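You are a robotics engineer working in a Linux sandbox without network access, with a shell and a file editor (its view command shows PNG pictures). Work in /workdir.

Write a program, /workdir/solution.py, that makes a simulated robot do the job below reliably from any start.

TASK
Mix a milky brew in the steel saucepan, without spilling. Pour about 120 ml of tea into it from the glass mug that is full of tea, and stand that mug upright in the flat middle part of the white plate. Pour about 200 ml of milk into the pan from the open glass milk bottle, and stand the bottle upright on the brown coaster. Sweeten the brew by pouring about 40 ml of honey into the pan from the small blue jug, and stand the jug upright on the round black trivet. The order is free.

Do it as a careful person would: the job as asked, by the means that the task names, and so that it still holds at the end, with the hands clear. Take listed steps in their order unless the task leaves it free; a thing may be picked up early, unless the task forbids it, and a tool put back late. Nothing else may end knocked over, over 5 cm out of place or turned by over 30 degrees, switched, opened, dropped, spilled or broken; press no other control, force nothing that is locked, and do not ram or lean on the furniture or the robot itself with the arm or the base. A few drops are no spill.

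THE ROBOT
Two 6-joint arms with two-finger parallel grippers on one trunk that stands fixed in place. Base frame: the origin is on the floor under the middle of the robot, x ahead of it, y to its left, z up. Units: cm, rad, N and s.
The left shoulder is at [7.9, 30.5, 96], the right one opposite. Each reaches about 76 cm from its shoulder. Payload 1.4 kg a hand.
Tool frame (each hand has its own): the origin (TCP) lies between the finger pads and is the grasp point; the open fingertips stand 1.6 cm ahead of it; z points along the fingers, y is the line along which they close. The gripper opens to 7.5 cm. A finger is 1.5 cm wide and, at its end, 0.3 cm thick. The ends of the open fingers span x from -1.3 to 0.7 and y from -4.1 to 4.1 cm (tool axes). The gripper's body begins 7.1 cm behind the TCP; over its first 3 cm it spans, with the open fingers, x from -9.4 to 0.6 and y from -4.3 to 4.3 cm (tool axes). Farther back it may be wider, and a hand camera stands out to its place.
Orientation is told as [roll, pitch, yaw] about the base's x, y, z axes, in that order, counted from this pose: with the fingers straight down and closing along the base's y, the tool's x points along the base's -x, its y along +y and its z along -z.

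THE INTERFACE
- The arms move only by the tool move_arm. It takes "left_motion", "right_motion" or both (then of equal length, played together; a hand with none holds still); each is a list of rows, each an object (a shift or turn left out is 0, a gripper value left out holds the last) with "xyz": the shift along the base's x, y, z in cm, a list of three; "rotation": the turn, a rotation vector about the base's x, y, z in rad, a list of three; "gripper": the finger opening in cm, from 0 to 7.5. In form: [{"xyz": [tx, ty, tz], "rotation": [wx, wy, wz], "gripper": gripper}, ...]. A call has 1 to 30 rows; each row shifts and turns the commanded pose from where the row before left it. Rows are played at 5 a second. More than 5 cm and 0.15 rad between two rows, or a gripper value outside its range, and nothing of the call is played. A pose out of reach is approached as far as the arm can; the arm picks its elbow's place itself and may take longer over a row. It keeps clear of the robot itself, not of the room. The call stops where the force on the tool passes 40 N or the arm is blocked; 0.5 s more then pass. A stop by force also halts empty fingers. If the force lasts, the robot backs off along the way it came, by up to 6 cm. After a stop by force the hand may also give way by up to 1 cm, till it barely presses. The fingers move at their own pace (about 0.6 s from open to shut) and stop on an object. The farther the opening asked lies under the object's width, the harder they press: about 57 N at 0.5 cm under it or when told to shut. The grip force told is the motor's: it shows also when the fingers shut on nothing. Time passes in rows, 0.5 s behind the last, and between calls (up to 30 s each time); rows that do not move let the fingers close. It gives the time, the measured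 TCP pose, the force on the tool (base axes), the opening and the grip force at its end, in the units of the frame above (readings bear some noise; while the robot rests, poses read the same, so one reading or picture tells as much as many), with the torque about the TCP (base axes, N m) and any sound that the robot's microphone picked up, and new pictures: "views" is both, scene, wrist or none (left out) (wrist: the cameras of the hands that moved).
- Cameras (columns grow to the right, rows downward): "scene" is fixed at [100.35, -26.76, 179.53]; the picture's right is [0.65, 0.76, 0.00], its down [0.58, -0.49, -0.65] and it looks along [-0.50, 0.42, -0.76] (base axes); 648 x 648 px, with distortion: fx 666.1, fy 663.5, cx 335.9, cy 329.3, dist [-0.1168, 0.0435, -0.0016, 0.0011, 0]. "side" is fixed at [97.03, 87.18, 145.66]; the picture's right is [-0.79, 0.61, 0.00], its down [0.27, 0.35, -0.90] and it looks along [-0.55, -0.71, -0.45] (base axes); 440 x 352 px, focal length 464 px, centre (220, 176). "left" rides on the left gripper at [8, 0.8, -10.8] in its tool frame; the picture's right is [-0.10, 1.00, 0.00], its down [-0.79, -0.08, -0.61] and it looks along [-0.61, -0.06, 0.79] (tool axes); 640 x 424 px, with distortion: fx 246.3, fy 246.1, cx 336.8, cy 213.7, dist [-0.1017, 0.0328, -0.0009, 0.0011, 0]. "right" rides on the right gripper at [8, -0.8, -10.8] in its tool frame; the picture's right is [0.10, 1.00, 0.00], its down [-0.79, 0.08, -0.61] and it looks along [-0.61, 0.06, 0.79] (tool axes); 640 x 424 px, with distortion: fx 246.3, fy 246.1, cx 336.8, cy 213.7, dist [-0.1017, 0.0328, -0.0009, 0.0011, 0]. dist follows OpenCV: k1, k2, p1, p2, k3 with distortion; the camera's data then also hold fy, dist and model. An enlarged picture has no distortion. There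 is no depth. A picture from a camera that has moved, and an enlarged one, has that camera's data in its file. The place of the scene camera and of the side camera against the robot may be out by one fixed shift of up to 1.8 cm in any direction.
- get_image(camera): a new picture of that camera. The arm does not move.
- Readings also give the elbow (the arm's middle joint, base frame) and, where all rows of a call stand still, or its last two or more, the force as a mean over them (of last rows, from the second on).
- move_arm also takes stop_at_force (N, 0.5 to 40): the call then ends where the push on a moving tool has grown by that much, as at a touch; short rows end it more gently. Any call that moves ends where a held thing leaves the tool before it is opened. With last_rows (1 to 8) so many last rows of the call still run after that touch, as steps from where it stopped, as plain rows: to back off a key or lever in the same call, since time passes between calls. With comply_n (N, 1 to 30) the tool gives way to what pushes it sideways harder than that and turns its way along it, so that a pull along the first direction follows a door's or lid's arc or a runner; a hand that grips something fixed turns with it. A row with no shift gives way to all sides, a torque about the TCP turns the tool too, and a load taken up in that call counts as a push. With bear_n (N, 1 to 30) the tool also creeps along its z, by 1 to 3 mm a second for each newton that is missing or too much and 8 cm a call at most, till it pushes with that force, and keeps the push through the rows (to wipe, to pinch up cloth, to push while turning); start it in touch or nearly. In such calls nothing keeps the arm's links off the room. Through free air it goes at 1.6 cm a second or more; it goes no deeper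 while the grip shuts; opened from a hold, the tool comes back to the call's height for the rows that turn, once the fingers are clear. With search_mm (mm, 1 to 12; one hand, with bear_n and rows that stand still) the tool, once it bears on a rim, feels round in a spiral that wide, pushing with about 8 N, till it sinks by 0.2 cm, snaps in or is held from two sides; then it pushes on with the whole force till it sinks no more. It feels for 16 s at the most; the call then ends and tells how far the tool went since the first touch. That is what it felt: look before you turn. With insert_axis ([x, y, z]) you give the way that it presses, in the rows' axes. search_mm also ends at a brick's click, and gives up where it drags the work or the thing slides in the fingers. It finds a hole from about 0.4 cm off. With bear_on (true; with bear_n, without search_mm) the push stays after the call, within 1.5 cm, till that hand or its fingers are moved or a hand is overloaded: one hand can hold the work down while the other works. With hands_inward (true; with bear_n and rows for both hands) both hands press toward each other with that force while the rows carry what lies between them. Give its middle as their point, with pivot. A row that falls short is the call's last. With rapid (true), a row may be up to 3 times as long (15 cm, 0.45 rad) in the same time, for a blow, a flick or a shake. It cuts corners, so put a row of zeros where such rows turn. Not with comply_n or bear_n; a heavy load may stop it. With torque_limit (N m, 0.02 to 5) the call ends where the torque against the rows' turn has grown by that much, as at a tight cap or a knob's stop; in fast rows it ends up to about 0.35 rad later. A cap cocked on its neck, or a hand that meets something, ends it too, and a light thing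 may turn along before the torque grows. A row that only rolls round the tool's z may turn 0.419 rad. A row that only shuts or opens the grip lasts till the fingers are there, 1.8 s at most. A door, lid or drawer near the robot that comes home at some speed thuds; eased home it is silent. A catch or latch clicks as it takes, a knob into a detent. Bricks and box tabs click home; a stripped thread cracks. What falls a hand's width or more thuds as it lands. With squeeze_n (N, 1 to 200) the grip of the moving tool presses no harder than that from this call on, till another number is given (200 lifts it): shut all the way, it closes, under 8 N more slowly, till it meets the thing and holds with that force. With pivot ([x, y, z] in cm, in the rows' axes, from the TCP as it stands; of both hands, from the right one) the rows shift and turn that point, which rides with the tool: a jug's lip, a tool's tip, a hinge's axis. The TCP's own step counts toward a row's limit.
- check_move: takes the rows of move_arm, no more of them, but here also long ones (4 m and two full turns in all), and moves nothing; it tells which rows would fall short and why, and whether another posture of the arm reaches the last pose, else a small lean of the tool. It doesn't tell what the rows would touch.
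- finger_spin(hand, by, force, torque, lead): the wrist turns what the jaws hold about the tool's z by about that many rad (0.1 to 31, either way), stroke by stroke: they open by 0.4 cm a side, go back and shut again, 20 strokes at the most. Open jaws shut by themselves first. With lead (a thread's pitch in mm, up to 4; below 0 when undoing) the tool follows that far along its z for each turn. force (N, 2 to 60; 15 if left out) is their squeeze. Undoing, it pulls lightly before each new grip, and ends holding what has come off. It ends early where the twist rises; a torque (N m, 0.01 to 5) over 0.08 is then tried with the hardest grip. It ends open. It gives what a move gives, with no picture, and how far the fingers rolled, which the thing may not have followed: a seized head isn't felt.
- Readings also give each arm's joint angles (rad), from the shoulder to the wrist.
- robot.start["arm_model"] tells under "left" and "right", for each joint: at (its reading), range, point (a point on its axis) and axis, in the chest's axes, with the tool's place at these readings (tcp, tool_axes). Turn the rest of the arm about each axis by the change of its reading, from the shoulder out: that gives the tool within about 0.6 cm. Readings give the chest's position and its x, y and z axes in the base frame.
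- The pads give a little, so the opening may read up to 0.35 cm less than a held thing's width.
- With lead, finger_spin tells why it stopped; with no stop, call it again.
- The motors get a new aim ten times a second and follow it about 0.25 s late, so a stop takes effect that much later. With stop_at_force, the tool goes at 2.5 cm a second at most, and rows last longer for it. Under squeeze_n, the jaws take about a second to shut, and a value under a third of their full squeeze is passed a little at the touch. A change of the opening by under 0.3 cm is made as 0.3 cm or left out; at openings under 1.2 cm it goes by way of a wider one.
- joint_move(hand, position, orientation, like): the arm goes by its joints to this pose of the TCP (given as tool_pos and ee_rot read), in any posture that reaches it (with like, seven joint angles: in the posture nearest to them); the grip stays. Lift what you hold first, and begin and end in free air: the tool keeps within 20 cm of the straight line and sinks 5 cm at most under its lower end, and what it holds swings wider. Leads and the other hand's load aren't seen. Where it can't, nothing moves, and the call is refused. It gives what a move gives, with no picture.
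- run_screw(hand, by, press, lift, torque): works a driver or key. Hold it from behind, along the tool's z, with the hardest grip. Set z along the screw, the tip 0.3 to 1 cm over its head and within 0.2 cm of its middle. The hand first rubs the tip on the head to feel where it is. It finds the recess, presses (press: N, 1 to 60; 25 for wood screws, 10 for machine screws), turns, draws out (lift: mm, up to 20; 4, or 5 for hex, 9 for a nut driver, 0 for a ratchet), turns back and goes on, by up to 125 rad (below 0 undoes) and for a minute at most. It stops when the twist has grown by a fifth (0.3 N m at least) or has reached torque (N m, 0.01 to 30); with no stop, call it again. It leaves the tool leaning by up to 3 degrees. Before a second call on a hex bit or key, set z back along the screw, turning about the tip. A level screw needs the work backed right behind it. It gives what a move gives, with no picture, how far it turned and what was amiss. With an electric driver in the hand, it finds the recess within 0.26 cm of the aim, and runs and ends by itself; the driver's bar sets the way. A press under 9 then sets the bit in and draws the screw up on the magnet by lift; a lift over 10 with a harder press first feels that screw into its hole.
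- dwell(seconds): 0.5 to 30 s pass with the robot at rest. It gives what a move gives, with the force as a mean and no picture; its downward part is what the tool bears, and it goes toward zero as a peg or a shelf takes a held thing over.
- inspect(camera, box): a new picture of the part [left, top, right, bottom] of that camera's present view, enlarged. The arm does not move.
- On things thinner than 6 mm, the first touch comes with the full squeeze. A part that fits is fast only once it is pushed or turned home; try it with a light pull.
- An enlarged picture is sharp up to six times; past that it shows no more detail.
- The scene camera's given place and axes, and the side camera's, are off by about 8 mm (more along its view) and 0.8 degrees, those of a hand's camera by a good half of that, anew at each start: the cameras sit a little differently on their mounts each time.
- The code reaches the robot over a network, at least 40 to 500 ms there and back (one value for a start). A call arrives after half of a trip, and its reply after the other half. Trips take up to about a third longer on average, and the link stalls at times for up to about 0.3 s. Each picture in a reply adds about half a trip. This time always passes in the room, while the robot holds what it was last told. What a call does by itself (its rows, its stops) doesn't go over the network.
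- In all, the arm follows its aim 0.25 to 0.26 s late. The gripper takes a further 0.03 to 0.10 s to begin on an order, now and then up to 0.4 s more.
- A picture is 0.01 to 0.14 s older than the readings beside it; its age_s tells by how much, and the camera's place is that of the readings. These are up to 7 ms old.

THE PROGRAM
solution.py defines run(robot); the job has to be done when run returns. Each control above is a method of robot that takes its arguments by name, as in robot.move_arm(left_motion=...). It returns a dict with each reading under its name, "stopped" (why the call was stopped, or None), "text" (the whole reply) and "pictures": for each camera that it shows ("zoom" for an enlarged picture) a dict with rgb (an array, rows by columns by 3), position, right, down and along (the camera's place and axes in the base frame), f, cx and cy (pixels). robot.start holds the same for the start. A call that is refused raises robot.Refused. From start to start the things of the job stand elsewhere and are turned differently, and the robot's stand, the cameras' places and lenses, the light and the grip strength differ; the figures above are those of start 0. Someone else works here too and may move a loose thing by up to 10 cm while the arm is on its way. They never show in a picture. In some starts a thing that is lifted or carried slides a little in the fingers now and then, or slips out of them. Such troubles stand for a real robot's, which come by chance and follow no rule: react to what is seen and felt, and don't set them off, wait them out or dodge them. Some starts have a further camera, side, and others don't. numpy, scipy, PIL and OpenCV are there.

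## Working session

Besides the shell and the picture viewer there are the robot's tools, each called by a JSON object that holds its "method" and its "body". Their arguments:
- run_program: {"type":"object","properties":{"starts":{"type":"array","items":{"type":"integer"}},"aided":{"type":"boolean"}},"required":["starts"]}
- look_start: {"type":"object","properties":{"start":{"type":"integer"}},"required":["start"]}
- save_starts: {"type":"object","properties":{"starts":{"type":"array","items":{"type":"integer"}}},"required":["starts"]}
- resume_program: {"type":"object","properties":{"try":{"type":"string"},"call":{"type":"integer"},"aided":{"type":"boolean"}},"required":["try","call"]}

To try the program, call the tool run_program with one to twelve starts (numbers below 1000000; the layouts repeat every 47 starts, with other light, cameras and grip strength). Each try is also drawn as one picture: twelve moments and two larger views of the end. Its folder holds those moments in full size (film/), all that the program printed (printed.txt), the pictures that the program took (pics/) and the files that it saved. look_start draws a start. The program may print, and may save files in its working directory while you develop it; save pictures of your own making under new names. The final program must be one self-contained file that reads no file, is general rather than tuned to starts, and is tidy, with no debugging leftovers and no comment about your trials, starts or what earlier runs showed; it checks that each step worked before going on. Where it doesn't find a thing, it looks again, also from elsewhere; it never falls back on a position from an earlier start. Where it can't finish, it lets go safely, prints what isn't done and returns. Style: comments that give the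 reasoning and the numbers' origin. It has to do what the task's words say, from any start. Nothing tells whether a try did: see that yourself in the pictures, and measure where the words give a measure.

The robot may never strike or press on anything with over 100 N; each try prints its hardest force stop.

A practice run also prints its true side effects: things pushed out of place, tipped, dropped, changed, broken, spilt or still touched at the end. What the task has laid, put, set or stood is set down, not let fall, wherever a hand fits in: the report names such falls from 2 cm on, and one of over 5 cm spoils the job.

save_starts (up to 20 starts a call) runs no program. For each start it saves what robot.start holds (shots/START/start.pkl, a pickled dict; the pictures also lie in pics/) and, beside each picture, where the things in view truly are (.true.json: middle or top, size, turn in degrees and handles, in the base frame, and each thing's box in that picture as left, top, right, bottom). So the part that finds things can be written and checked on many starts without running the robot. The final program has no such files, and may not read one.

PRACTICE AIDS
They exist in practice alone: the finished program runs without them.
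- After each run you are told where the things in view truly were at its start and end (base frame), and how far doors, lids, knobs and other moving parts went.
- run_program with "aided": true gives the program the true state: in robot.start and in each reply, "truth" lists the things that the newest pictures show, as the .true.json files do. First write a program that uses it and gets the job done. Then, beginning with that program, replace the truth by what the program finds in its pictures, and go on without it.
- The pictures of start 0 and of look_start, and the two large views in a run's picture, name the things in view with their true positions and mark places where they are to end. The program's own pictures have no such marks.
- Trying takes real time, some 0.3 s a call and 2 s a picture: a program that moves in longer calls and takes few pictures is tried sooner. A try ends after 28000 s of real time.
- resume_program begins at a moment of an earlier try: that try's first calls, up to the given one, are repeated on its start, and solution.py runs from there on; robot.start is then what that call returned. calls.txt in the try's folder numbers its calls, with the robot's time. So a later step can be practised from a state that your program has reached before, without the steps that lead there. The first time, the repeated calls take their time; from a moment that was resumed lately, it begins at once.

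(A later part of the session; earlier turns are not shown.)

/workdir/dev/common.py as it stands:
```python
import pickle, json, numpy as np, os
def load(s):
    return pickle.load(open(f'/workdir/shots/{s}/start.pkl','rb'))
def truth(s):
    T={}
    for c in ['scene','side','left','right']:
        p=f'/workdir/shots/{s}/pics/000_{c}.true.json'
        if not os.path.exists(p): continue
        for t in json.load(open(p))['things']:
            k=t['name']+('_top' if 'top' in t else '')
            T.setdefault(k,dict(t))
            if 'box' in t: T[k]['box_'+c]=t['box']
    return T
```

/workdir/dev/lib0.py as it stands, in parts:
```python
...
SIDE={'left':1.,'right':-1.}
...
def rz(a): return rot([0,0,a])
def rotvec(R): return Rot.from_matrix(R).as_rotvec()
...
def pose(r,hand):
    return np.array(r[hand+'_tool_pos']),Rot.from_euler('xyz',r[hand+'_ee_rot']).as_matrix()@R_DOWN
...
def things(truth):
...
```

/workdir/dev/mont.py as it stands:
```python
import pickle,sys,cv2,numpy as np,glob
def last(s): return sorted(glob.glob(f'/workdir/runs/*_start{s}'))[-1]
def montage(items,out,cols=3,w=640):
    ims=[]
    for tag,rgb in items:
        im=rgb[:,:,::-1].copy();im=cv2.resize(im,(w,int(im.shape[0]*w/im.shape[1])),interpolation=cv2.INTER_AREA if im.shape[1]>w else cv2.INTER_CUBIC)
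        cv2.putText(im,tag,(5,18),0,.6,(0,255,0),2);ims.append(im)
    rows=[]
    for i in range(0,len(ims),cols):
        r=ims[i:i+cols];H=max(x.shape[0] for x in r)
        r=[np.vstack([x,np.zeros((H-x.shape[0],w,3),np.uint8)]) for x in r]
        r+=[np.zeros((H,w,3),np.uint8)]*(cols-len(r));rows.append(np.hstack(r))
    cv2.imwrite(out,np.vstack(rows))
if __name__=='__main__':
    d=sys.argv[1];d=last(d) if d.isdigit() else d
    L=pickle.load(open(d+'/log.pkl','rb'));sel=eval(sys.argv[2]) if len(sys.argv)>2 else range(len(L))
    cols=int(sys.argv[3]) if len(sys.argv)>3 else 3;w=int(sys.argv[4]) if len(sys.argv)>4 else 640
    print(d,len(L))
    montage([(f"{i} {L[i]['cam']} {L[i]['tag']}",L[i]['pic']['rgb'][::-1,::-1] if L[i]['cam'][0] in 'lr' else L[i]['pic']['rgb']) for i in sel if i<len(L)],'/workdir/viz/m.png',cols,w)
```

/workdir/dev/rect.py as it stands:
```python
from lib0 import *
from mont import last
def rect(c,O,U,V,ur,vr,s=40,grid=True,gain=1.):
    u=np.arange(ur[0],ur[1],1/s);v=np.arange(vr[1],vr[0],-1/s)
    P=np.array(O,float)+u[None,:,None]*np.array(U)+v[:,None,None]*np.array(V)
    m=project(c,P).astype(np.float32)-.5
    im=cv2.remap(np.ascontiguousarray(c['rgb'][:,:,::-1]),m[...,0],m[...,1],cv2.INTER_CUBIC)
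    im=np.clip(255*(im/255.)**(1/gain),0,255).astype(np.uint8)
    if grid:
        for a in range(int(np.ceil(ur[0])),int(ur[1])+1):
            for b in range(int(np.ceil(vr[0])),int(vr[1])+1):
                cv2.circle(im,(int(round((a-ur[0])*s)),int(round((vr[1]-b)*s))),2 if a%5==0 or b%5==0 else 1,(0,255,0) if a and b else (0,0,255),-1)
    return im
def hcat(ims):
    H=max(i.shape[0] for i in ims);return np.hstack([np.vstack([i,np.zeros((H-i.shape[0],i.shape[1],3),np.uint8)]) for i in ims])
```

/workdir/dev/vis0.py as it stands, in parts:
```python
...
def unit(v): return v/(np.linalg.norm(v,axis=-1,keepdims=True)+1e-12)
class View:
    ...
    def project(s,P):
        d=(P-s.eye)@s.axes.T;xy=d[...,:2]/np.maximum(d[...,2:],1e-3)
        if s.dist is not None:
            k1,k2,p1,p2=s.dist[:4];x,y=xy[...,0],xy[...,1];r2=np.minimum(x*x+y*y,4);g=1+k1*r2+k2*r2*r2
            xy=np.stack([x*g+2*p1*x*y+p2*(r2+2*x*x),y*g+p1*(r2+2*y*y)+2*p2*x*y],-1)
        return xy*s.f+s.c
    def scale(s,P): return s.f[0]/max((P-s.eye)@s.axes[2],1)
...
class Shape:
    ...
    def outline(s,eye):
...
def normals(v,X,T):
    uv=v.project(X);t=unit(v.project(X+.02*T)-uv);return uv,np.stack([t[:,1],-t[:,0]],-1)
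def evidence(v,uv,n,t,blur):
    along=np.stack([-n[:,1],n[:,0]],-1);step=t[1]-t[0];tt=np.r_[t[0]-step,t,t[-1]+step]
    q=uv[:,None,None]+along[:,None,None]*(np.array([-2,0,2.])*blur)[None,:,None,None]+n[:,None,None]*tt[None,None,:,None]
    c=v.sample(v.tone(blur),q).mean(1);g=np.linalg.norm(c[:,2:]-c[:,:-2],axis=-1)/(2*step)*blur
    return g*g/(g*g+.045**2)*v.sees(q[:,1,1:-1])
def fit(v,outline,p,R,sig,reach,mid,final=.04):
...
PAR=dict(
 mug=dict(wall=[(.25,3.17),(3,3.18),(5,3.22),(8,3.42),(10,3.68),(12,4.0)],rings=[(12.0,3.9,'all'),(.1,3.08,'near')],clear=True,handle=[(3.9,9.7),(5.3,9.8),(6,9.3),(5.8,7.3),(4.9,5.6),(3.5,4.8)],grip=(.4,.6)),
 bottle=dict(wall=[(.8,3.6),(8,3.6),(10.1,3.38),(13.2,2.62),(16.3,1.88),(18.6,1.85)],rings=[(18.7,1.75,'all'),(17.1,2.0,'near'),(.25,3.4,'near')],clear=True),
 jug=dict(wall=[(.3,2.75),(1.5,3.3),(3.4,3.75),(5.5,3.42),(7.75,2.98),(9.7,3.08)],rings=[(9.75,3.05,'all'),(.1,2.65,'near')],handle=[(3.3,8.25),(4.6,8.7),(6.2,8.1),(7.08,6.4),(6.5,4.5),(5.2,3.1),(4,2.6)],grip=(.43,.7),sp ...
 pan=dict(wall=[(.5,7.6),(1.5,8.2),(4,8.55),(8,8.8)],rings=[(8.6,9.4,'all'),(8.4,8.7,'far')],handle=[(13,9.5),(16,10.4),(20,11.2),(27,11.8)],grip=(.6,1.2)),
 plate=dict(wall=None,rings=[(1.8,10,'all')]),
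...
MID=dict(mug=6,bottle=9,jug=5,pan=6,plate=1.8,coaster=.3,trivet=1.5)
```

View /workdir/viz/m.png

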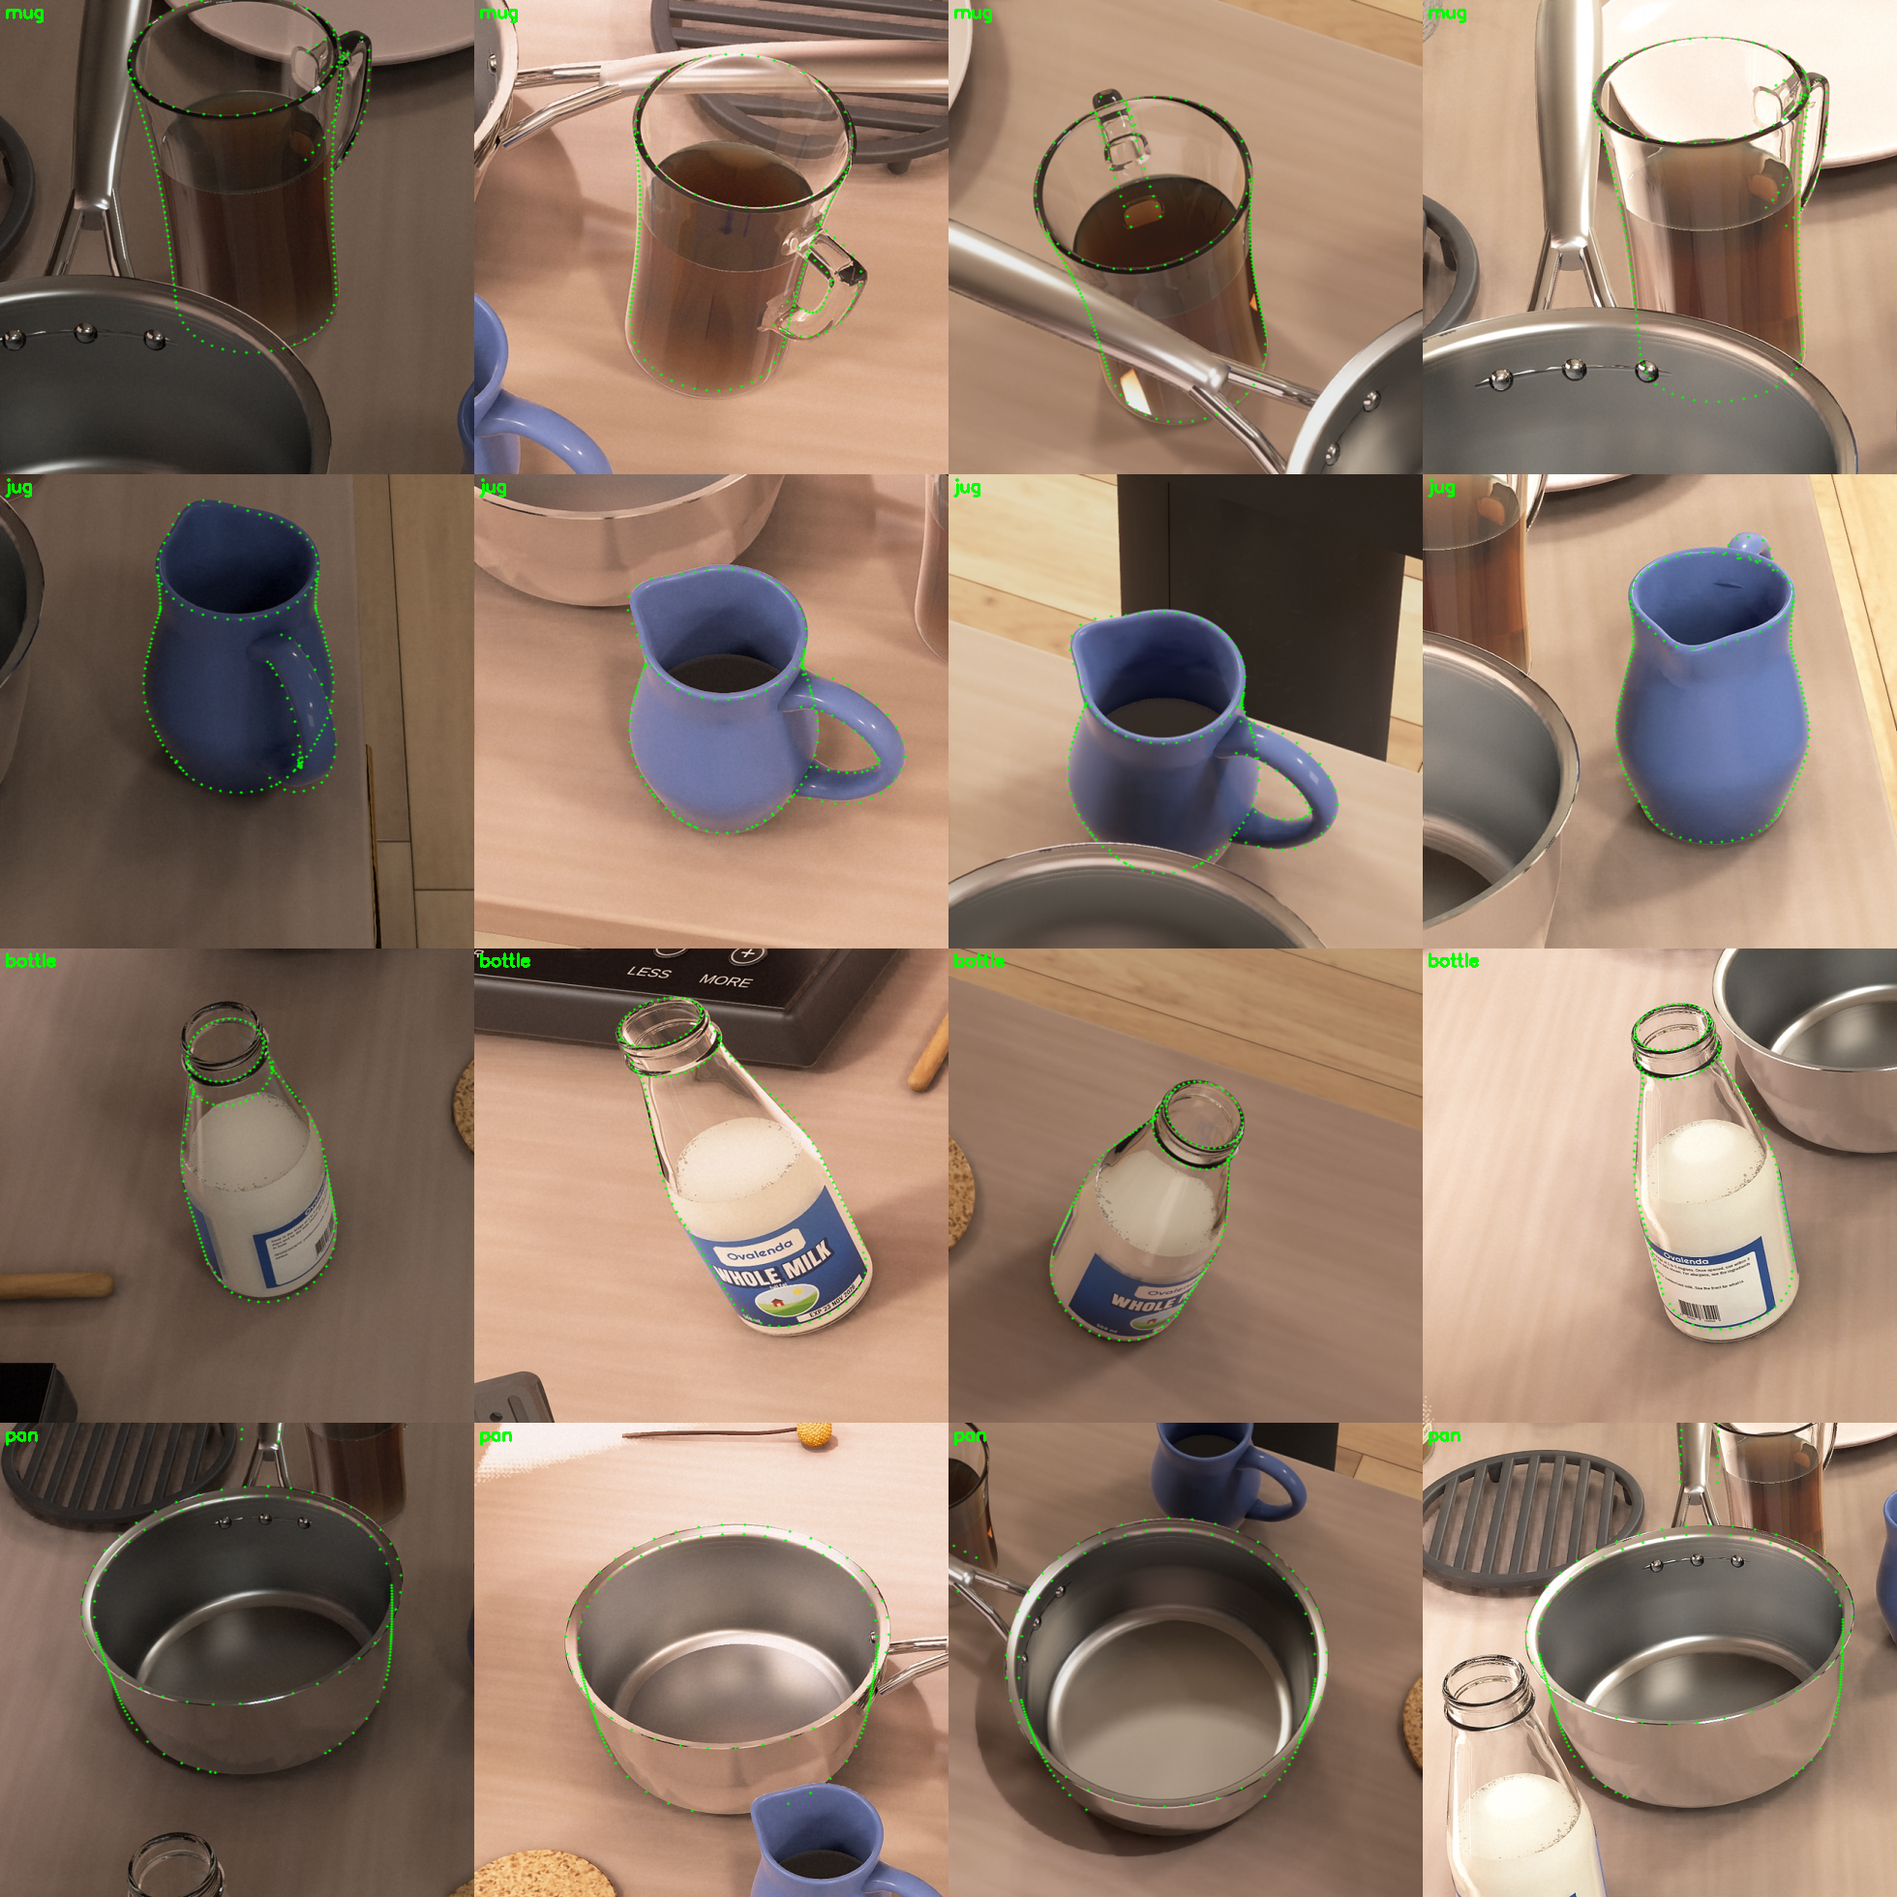

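```bash
cd /workdir/dev; cat > t2.py <<'E'
from vis0 import *
from lib0 import things
from rect import rect,hcat
from mont import *
import json,sys
def coarse(v,outline,p,R,rng=2.8,step=.1):
    P,Tn,G=outline(R.T@(v.eye-p));uv,nn=normals(v,p+P@R.T,Tn@R.T);k=v.scale(p)
    t=np.arange(-1.5*rng*k,1.5*rng*k,1.5);E=evidence(v,uv,nn,t,2.)
    g=np.arange(-rng,rng,step);A=np.stack(np.meshgrid(g,g),-1).reshape(-1,2)
    sc=E[np.arange(len(E)),np.clip(((A*k@nn.T-t[0])/1.5).round().astype(int),0,len(t)-1)].mean(1)
    a=A[sc.argmax()];return p+a[0]*v.axes[0]+a[1]*v.axes[1]
def tr(s): return things(json.load(open(f'../shots/{s}/pics/000_scene.true.json'))['things'])
def fitted(pic,n,T,sig=(1.5,1.5,1.5,.015,.015,.03),rng=2.8):
    S=Shape(**PAR[n]);v=View(pic);p,R=T[n][0],rz(T[n][1]);p0=coarse(v,S.outline,p,R,rng)
    return fit(v,S.outline,p0,R,sig,.3,[0,0,MID[n]])
if __name__=='__main__':
    L7=pickle.load(open('../runs/007_start19/log.pkl','rb'));L5=pickle.load(open('../runs/008_start5/log.pkl','rb'));L4=pickle.load(open('../runs/004_start0/zooms.pkl','rb'))
    g=lambda L,n:[l for l in L if l['tag']==n][0]['pic']
    ims=[]
    for pic,n,s in [(L4['scene','glass mug'],'mug',0),(g(L5,'mug'),'mug',5),(g(L5,'jug'),'jug',5)]:
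        p,R,sc,I=fitted(pic,n,tr(s));ims.append(rect(pic,p,R[:,0],R[:,2],(-4.5,8),(-1,13),50,gain=1.3))
    a=hcat(ims);ims=[]
    pic=L4['scene','steel saucepan'];p,R,sc,I=fitted(pic,'pan',tr(0));print(p-tr(0)['pan'][0])
    p2,_,_,_=fitted(L4['scene','milk jug'],'jug',tr(0));print(p2-tr(0)['jug'][0]);p2,_,_,_=fitted(L4['scene','glass mug'],'mug',tr(0));print(p2-tr(0)['mug'][0])
    ims.append(rect(pic,p,R[:,0],R[:,2],(-10,29),(-1,15),24,gain=1.3))
    pic=g(L5,'panh');p,R,sc,I=fitted(g(L5,'pan'),'pan',tr(5))
    ims.append(rect(pic,p,R[:,0],R[:,2],(-10,29),(-1,15),24,gain=1.3))
    b=hcat(ims);W=max(a.shape[1],b.shape[1])
    cv2.imwrite('../viz/m.png',np.vstack([np.pad(x,((0,0),(0,W-x.shape[1]),(0,0))) for x in(a,b)]))
E
python3 t2.py
```

```text
[-1.77469739 -0.21107832  0.67081487]
[-1.67572231  0.0832181   0.52405198]
[-1.62197063  0.07924924  0.22272843]
```

View /workdir/viz/m.png

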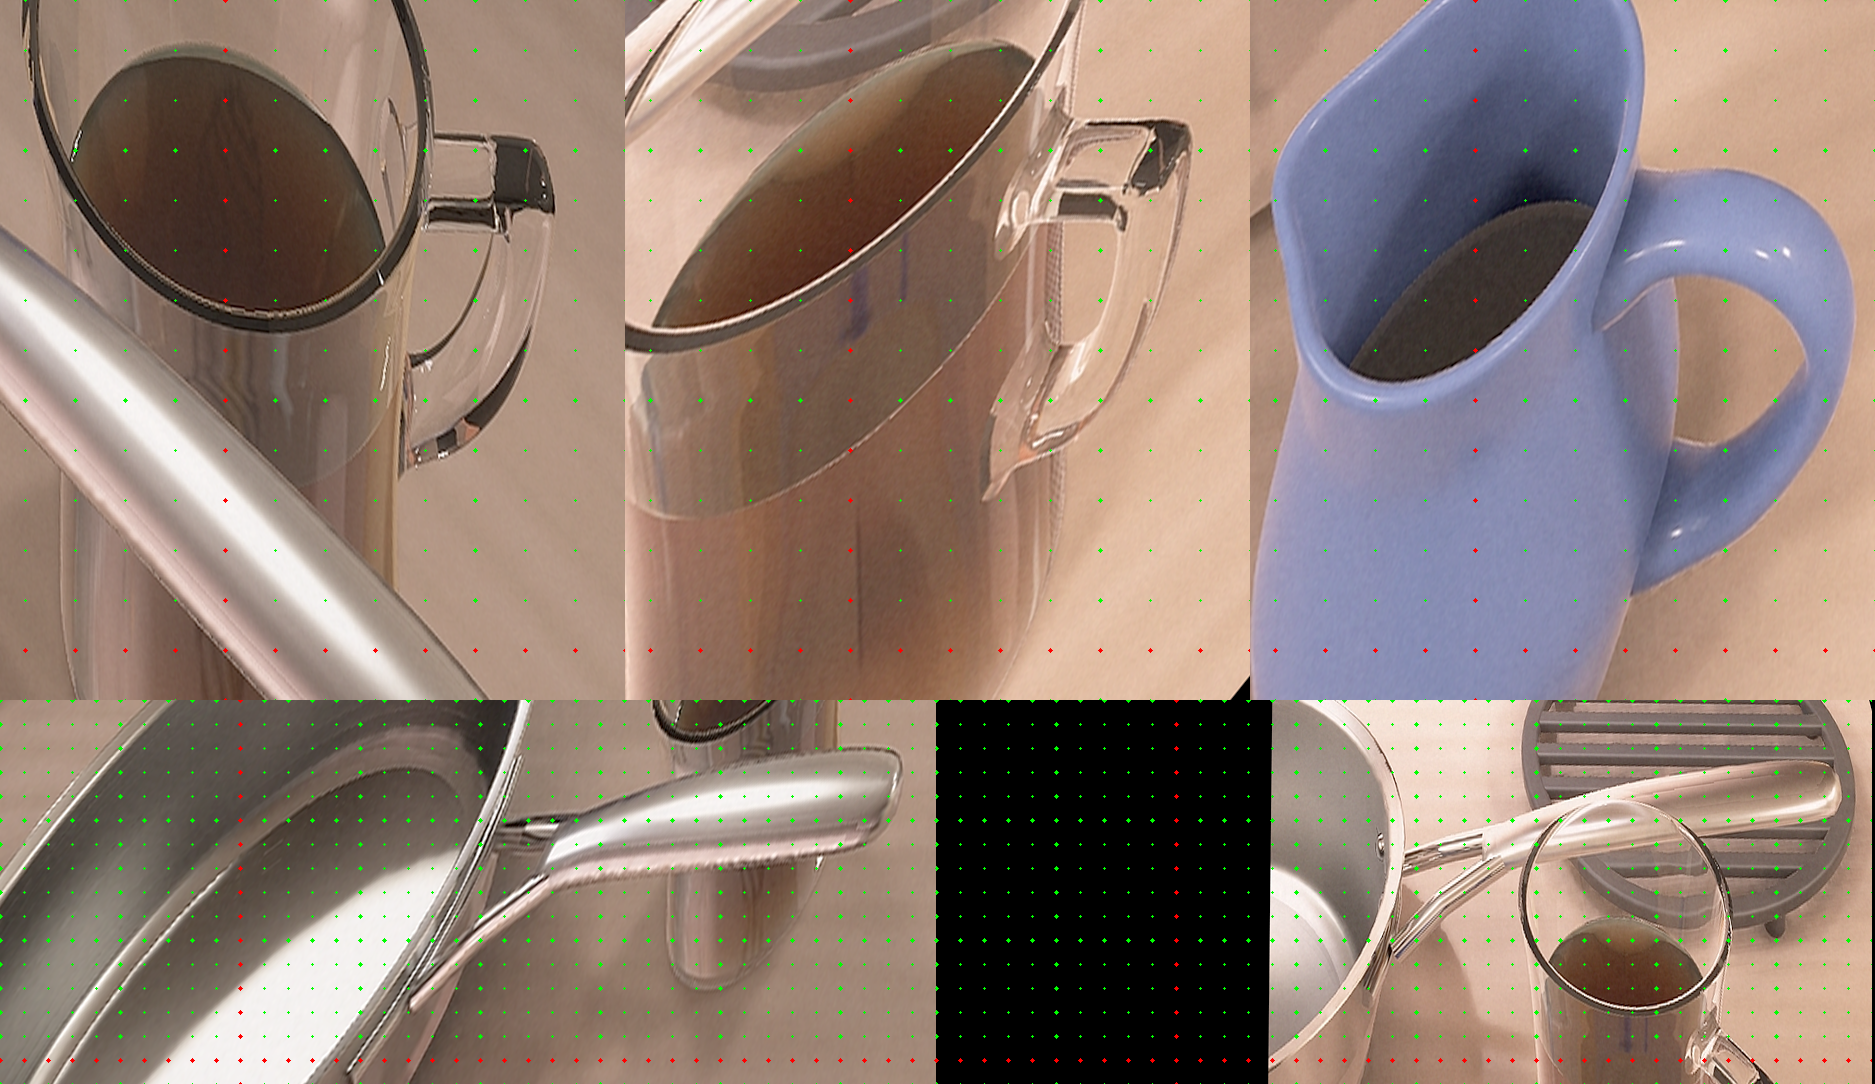

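```bash
cd /workdir/dev; python3 - <<'E'
from rect import *
from common import load
rows=[]
for pl in range(3):
    acc=[]
    for s in range(60):
        d=load(s)
        for h in SIDE:
            p,R=pose(d,h);c=d['pictures'][h]
            if pl==0: im=rect(c,p+R[:,0]*.7,R[:,2],R[:,1]*SIDE[h],(-9,3),(-7.5,7.5),50,grid=False)
            else: im=rect(c,p+R[:,1]*3.75*(1 if pl==1 else -1)*SIDE[h],R[:,2],-R[:,0],(-9,3),(-3,12),50,grid=False)
            acc.append(im)
    im=np.median(acc,0).astype(np.uint8);im=np.clip(255*(im/255.)**.6,0,255).astype(np.uint8)
    vr=7.5 if pl==0 else 12
    for a in range(-9,3):
        for b in range(-8,13): cv2.circle(im,(int((a+9)*50),int((vr-b)*50)),2,(0,255,0) if a and b else (0,0,255),-1)
    rows.append(im)
cv2.imwrite('../viz/m.png',hcat(rows))
E
```

```text
(no output)
```

View /workdir/viz/m.png

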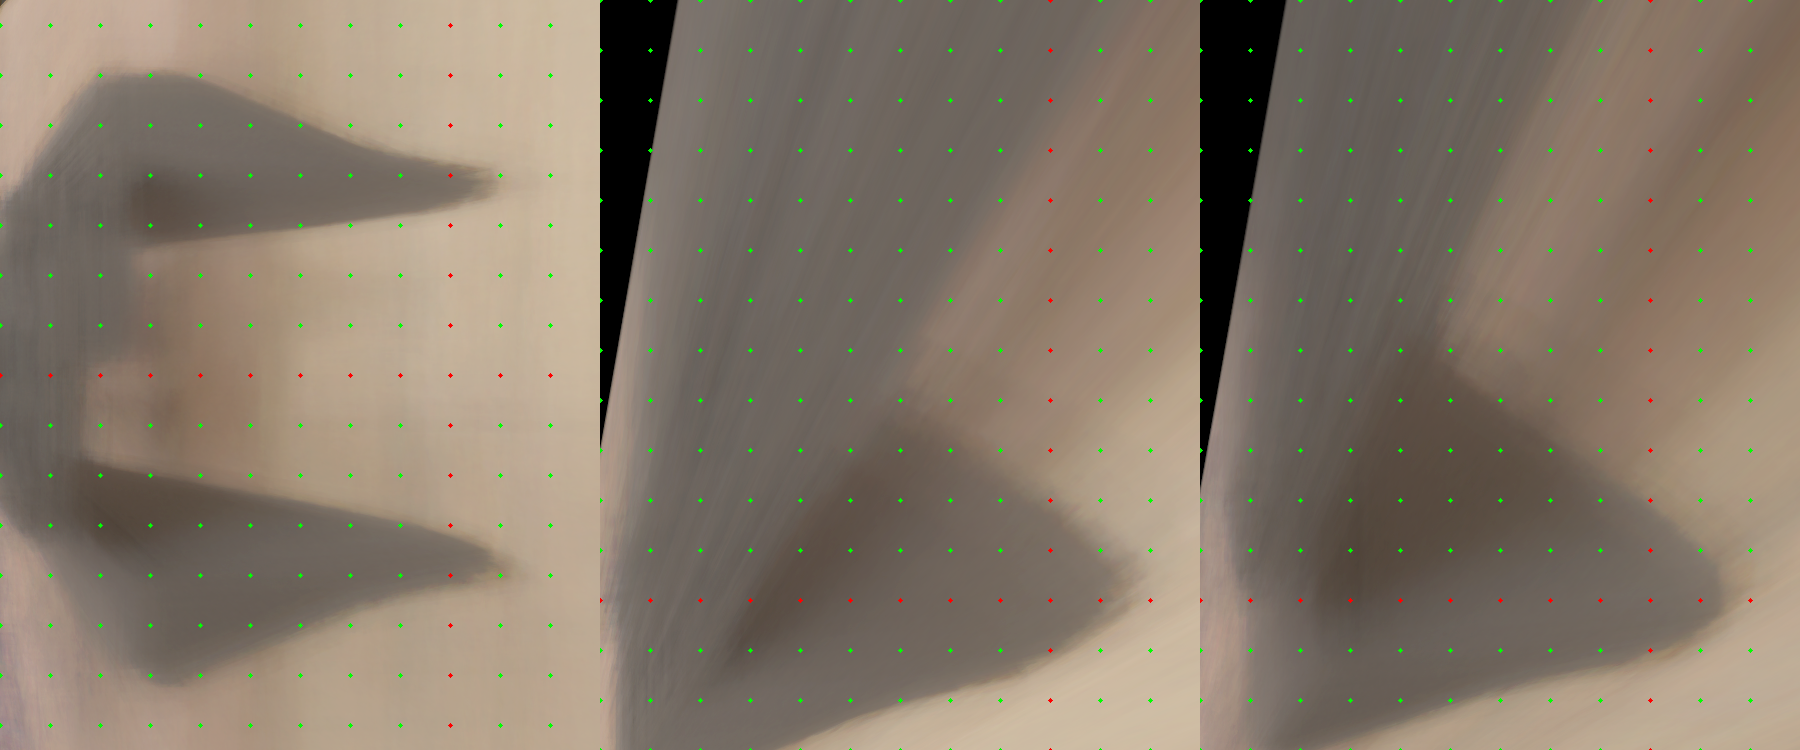

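```bash
cd /workdir/dev; cat > t3.py <<'E'
from vis0 import *
from common import load
np.set_printoptions(precision=2,suppress=True,linewidth=200)
OUT=np.array([(1.3,4.0),(0,4.2),(-1.7,4.55),(-3.5,5.3),(-5.2,6.0)]);INN=np.array([(1.3,-.75),(0,-1.9),(-1.3,-2.9),(-2.5,-3.7)]);TIP=[1.45]
def outline(eye):
    P=[];T=[];G=[]
    for sg in(-1,1):
        z=np.linspace(1.2,-5.1,22);p=np.stack([.7+0*z,sg*np.interp(-z,-OUT[:,0],OUT[:,1]),z],-1);P.append(p);T.append(np.gradient(p,axis=0));G.append(np.arange(22))
        z=np.linspace(1.2,-2.4,14);p=np.stack([np.interp(-z,-INN[:,0],INN[:,1]),sg*3.75+0*z,z],-1);P.append(p);T.append(np.gradient(p,axis=0));G.append(30+np.arange(14))
    return np.vstack(P),unit(np.vstack(T)),np.concatenate(G)
data=[(View(d['pictures'][h]),*pose(d,h),h,s) for s in range(60) for d in [load(s)] for h in SIDE]
for it in range(3):
    off=[];res=[];SC=[]
    for v,p,R,h,s in data:
        P,T,G=outline(0);k=v.scale(p)
        best=None
        X=p+P@R.T;uv,n=normals(v,X,T@R.T);t=np.arange(-40,40,1.);E=evidence(v,uv,n,t,1.5)
        g=np.stack([((v.project(X+.01*e)-uv)*n).sum(1)/.01 for e in R.T],-1)
        a=np.arange(-1,1.01,.1);A=np.stack(np.meshgrid(a,a,a),-1).reshape(-1,3)
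        sc=E[np.arange(len(E)),np.clip((A@g.T+40).round().astype(int),0,79)].mean(1)-.02*(A**2).sum(1)
        p1,R1,sc,I=fit(v,outline,p+R@A[sc.argmax()],R,[.4]*3+[.005]*3,.15,[0,0,0])
        off.append(np.r_[R.T@(p1-p),np.degrees(R.T@rotvec(R1@R.T))]);SC.append(sc)
        gy=I['g']@R[:,1]*np.repeat([-1,1],36);gx=I['g']@R[:,0]
        res.append(np.where(I['G']<30,I['res']/gy,I['res']/gx))
    off=np.array(off);res=np.median(np.array(res).reshape(-1,36),0)
    print('mean',off.mean(0),'std',off.std(0),'L',off[::2].mean(0)[:3],'R',off[1::2].mean(0)[:3],'score',np.percentile(SC,[0,5,50]));print(res)
    z=np.linspace(1.2,-5.1,22);OUT[:,1]+=np.interp(-OUT[:,0],-z,res[:22]);z=np.linspace(1.2,-2.4,14);INN[:,1]+=np.interp(-INN[:,0],-z,res[22:])
    m=off.mean(0);OUT[:,0]+=m[2];INN[:,0]+=m[2];INN[:,1]+=m[0]
print(OUT,INN);print(np.abs(off).max(0))
E
python3 t3.py
```

```text
mean [ 0.04  0.03 -0.13 -0.   -0.03  0.  ] std [0.38 0.28 0.48 0.04 0.01 0.02] L [ 0.09  0.05 -0.21] R [-0.02  0.01 -0.06] score [0.93 0.94 0.96]
[-0.01 -0.01 -0.   -0.   -0.   -0.   -0.   -0.01 -0.01 -0.    0.    0.    0.    0.    0.    0.    0.    0.    0.    0.    0.   -0.   -0.   -0.01 -0.01 -0.01 -0.    0.    0.    0.01  0.01  0.02  0.02
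  0.02  0.02  0.02]
mean [ 0.02  0.03  0.03  0.   -0.02  0.  ] std [0.38 0.28 0.47 0.04 0.01 0.02] L [ 0.08  0.05 -0.05] R [-0.03  0.01  0.11] score [0.92 0.94 0.96]
[-0.01 -0.   -0.   -0.   -0.   -0.   -0.   -0.   -0.01 -0.    0.    0.    0.    0.    0.    0.    0.    0.    0.    0.    0.    0.   -0.   -0.   -0.01 -0.01 -0.01 -0.    0.    0.    0.01  0.01  0.01
  0.01  0.02  0.02]
mean [ 0.02  0.03  0.02  0.   -0.02  0.  ] std [0.38 0.28 0.47 0.03 0.01 0.02] L [ 0.07  0.05 -0.06] R [-0.03  0.01  0.1 ] score [0.93 0.95 0.96]
[-0.01 -0.   -0.   -0.   -0.   -0.   -0.   -0.   -0.01 -0.    0.    0.    0.    0.    0.    0.    0.    0.    0.    0.    0.    0.   -0.   -0.   -0.   -0.   -0.01 -0.    0.    0.    0.01  0.01  0.01
  0.01  0.01  0.01]
[[ 1.22  3.98]
 [-0.08  4.19]
 [-1.78  4.55]
 [-3.58  5.31]
 [-5.28  6.  ]] [[ 1.22 -0.68]
 [-0.08 -1.83]
 [-1.38 -2.79]
 [-2.58 -3.57]]
[0.94 0.74 1.36 0.09 0.04 0.05]
```

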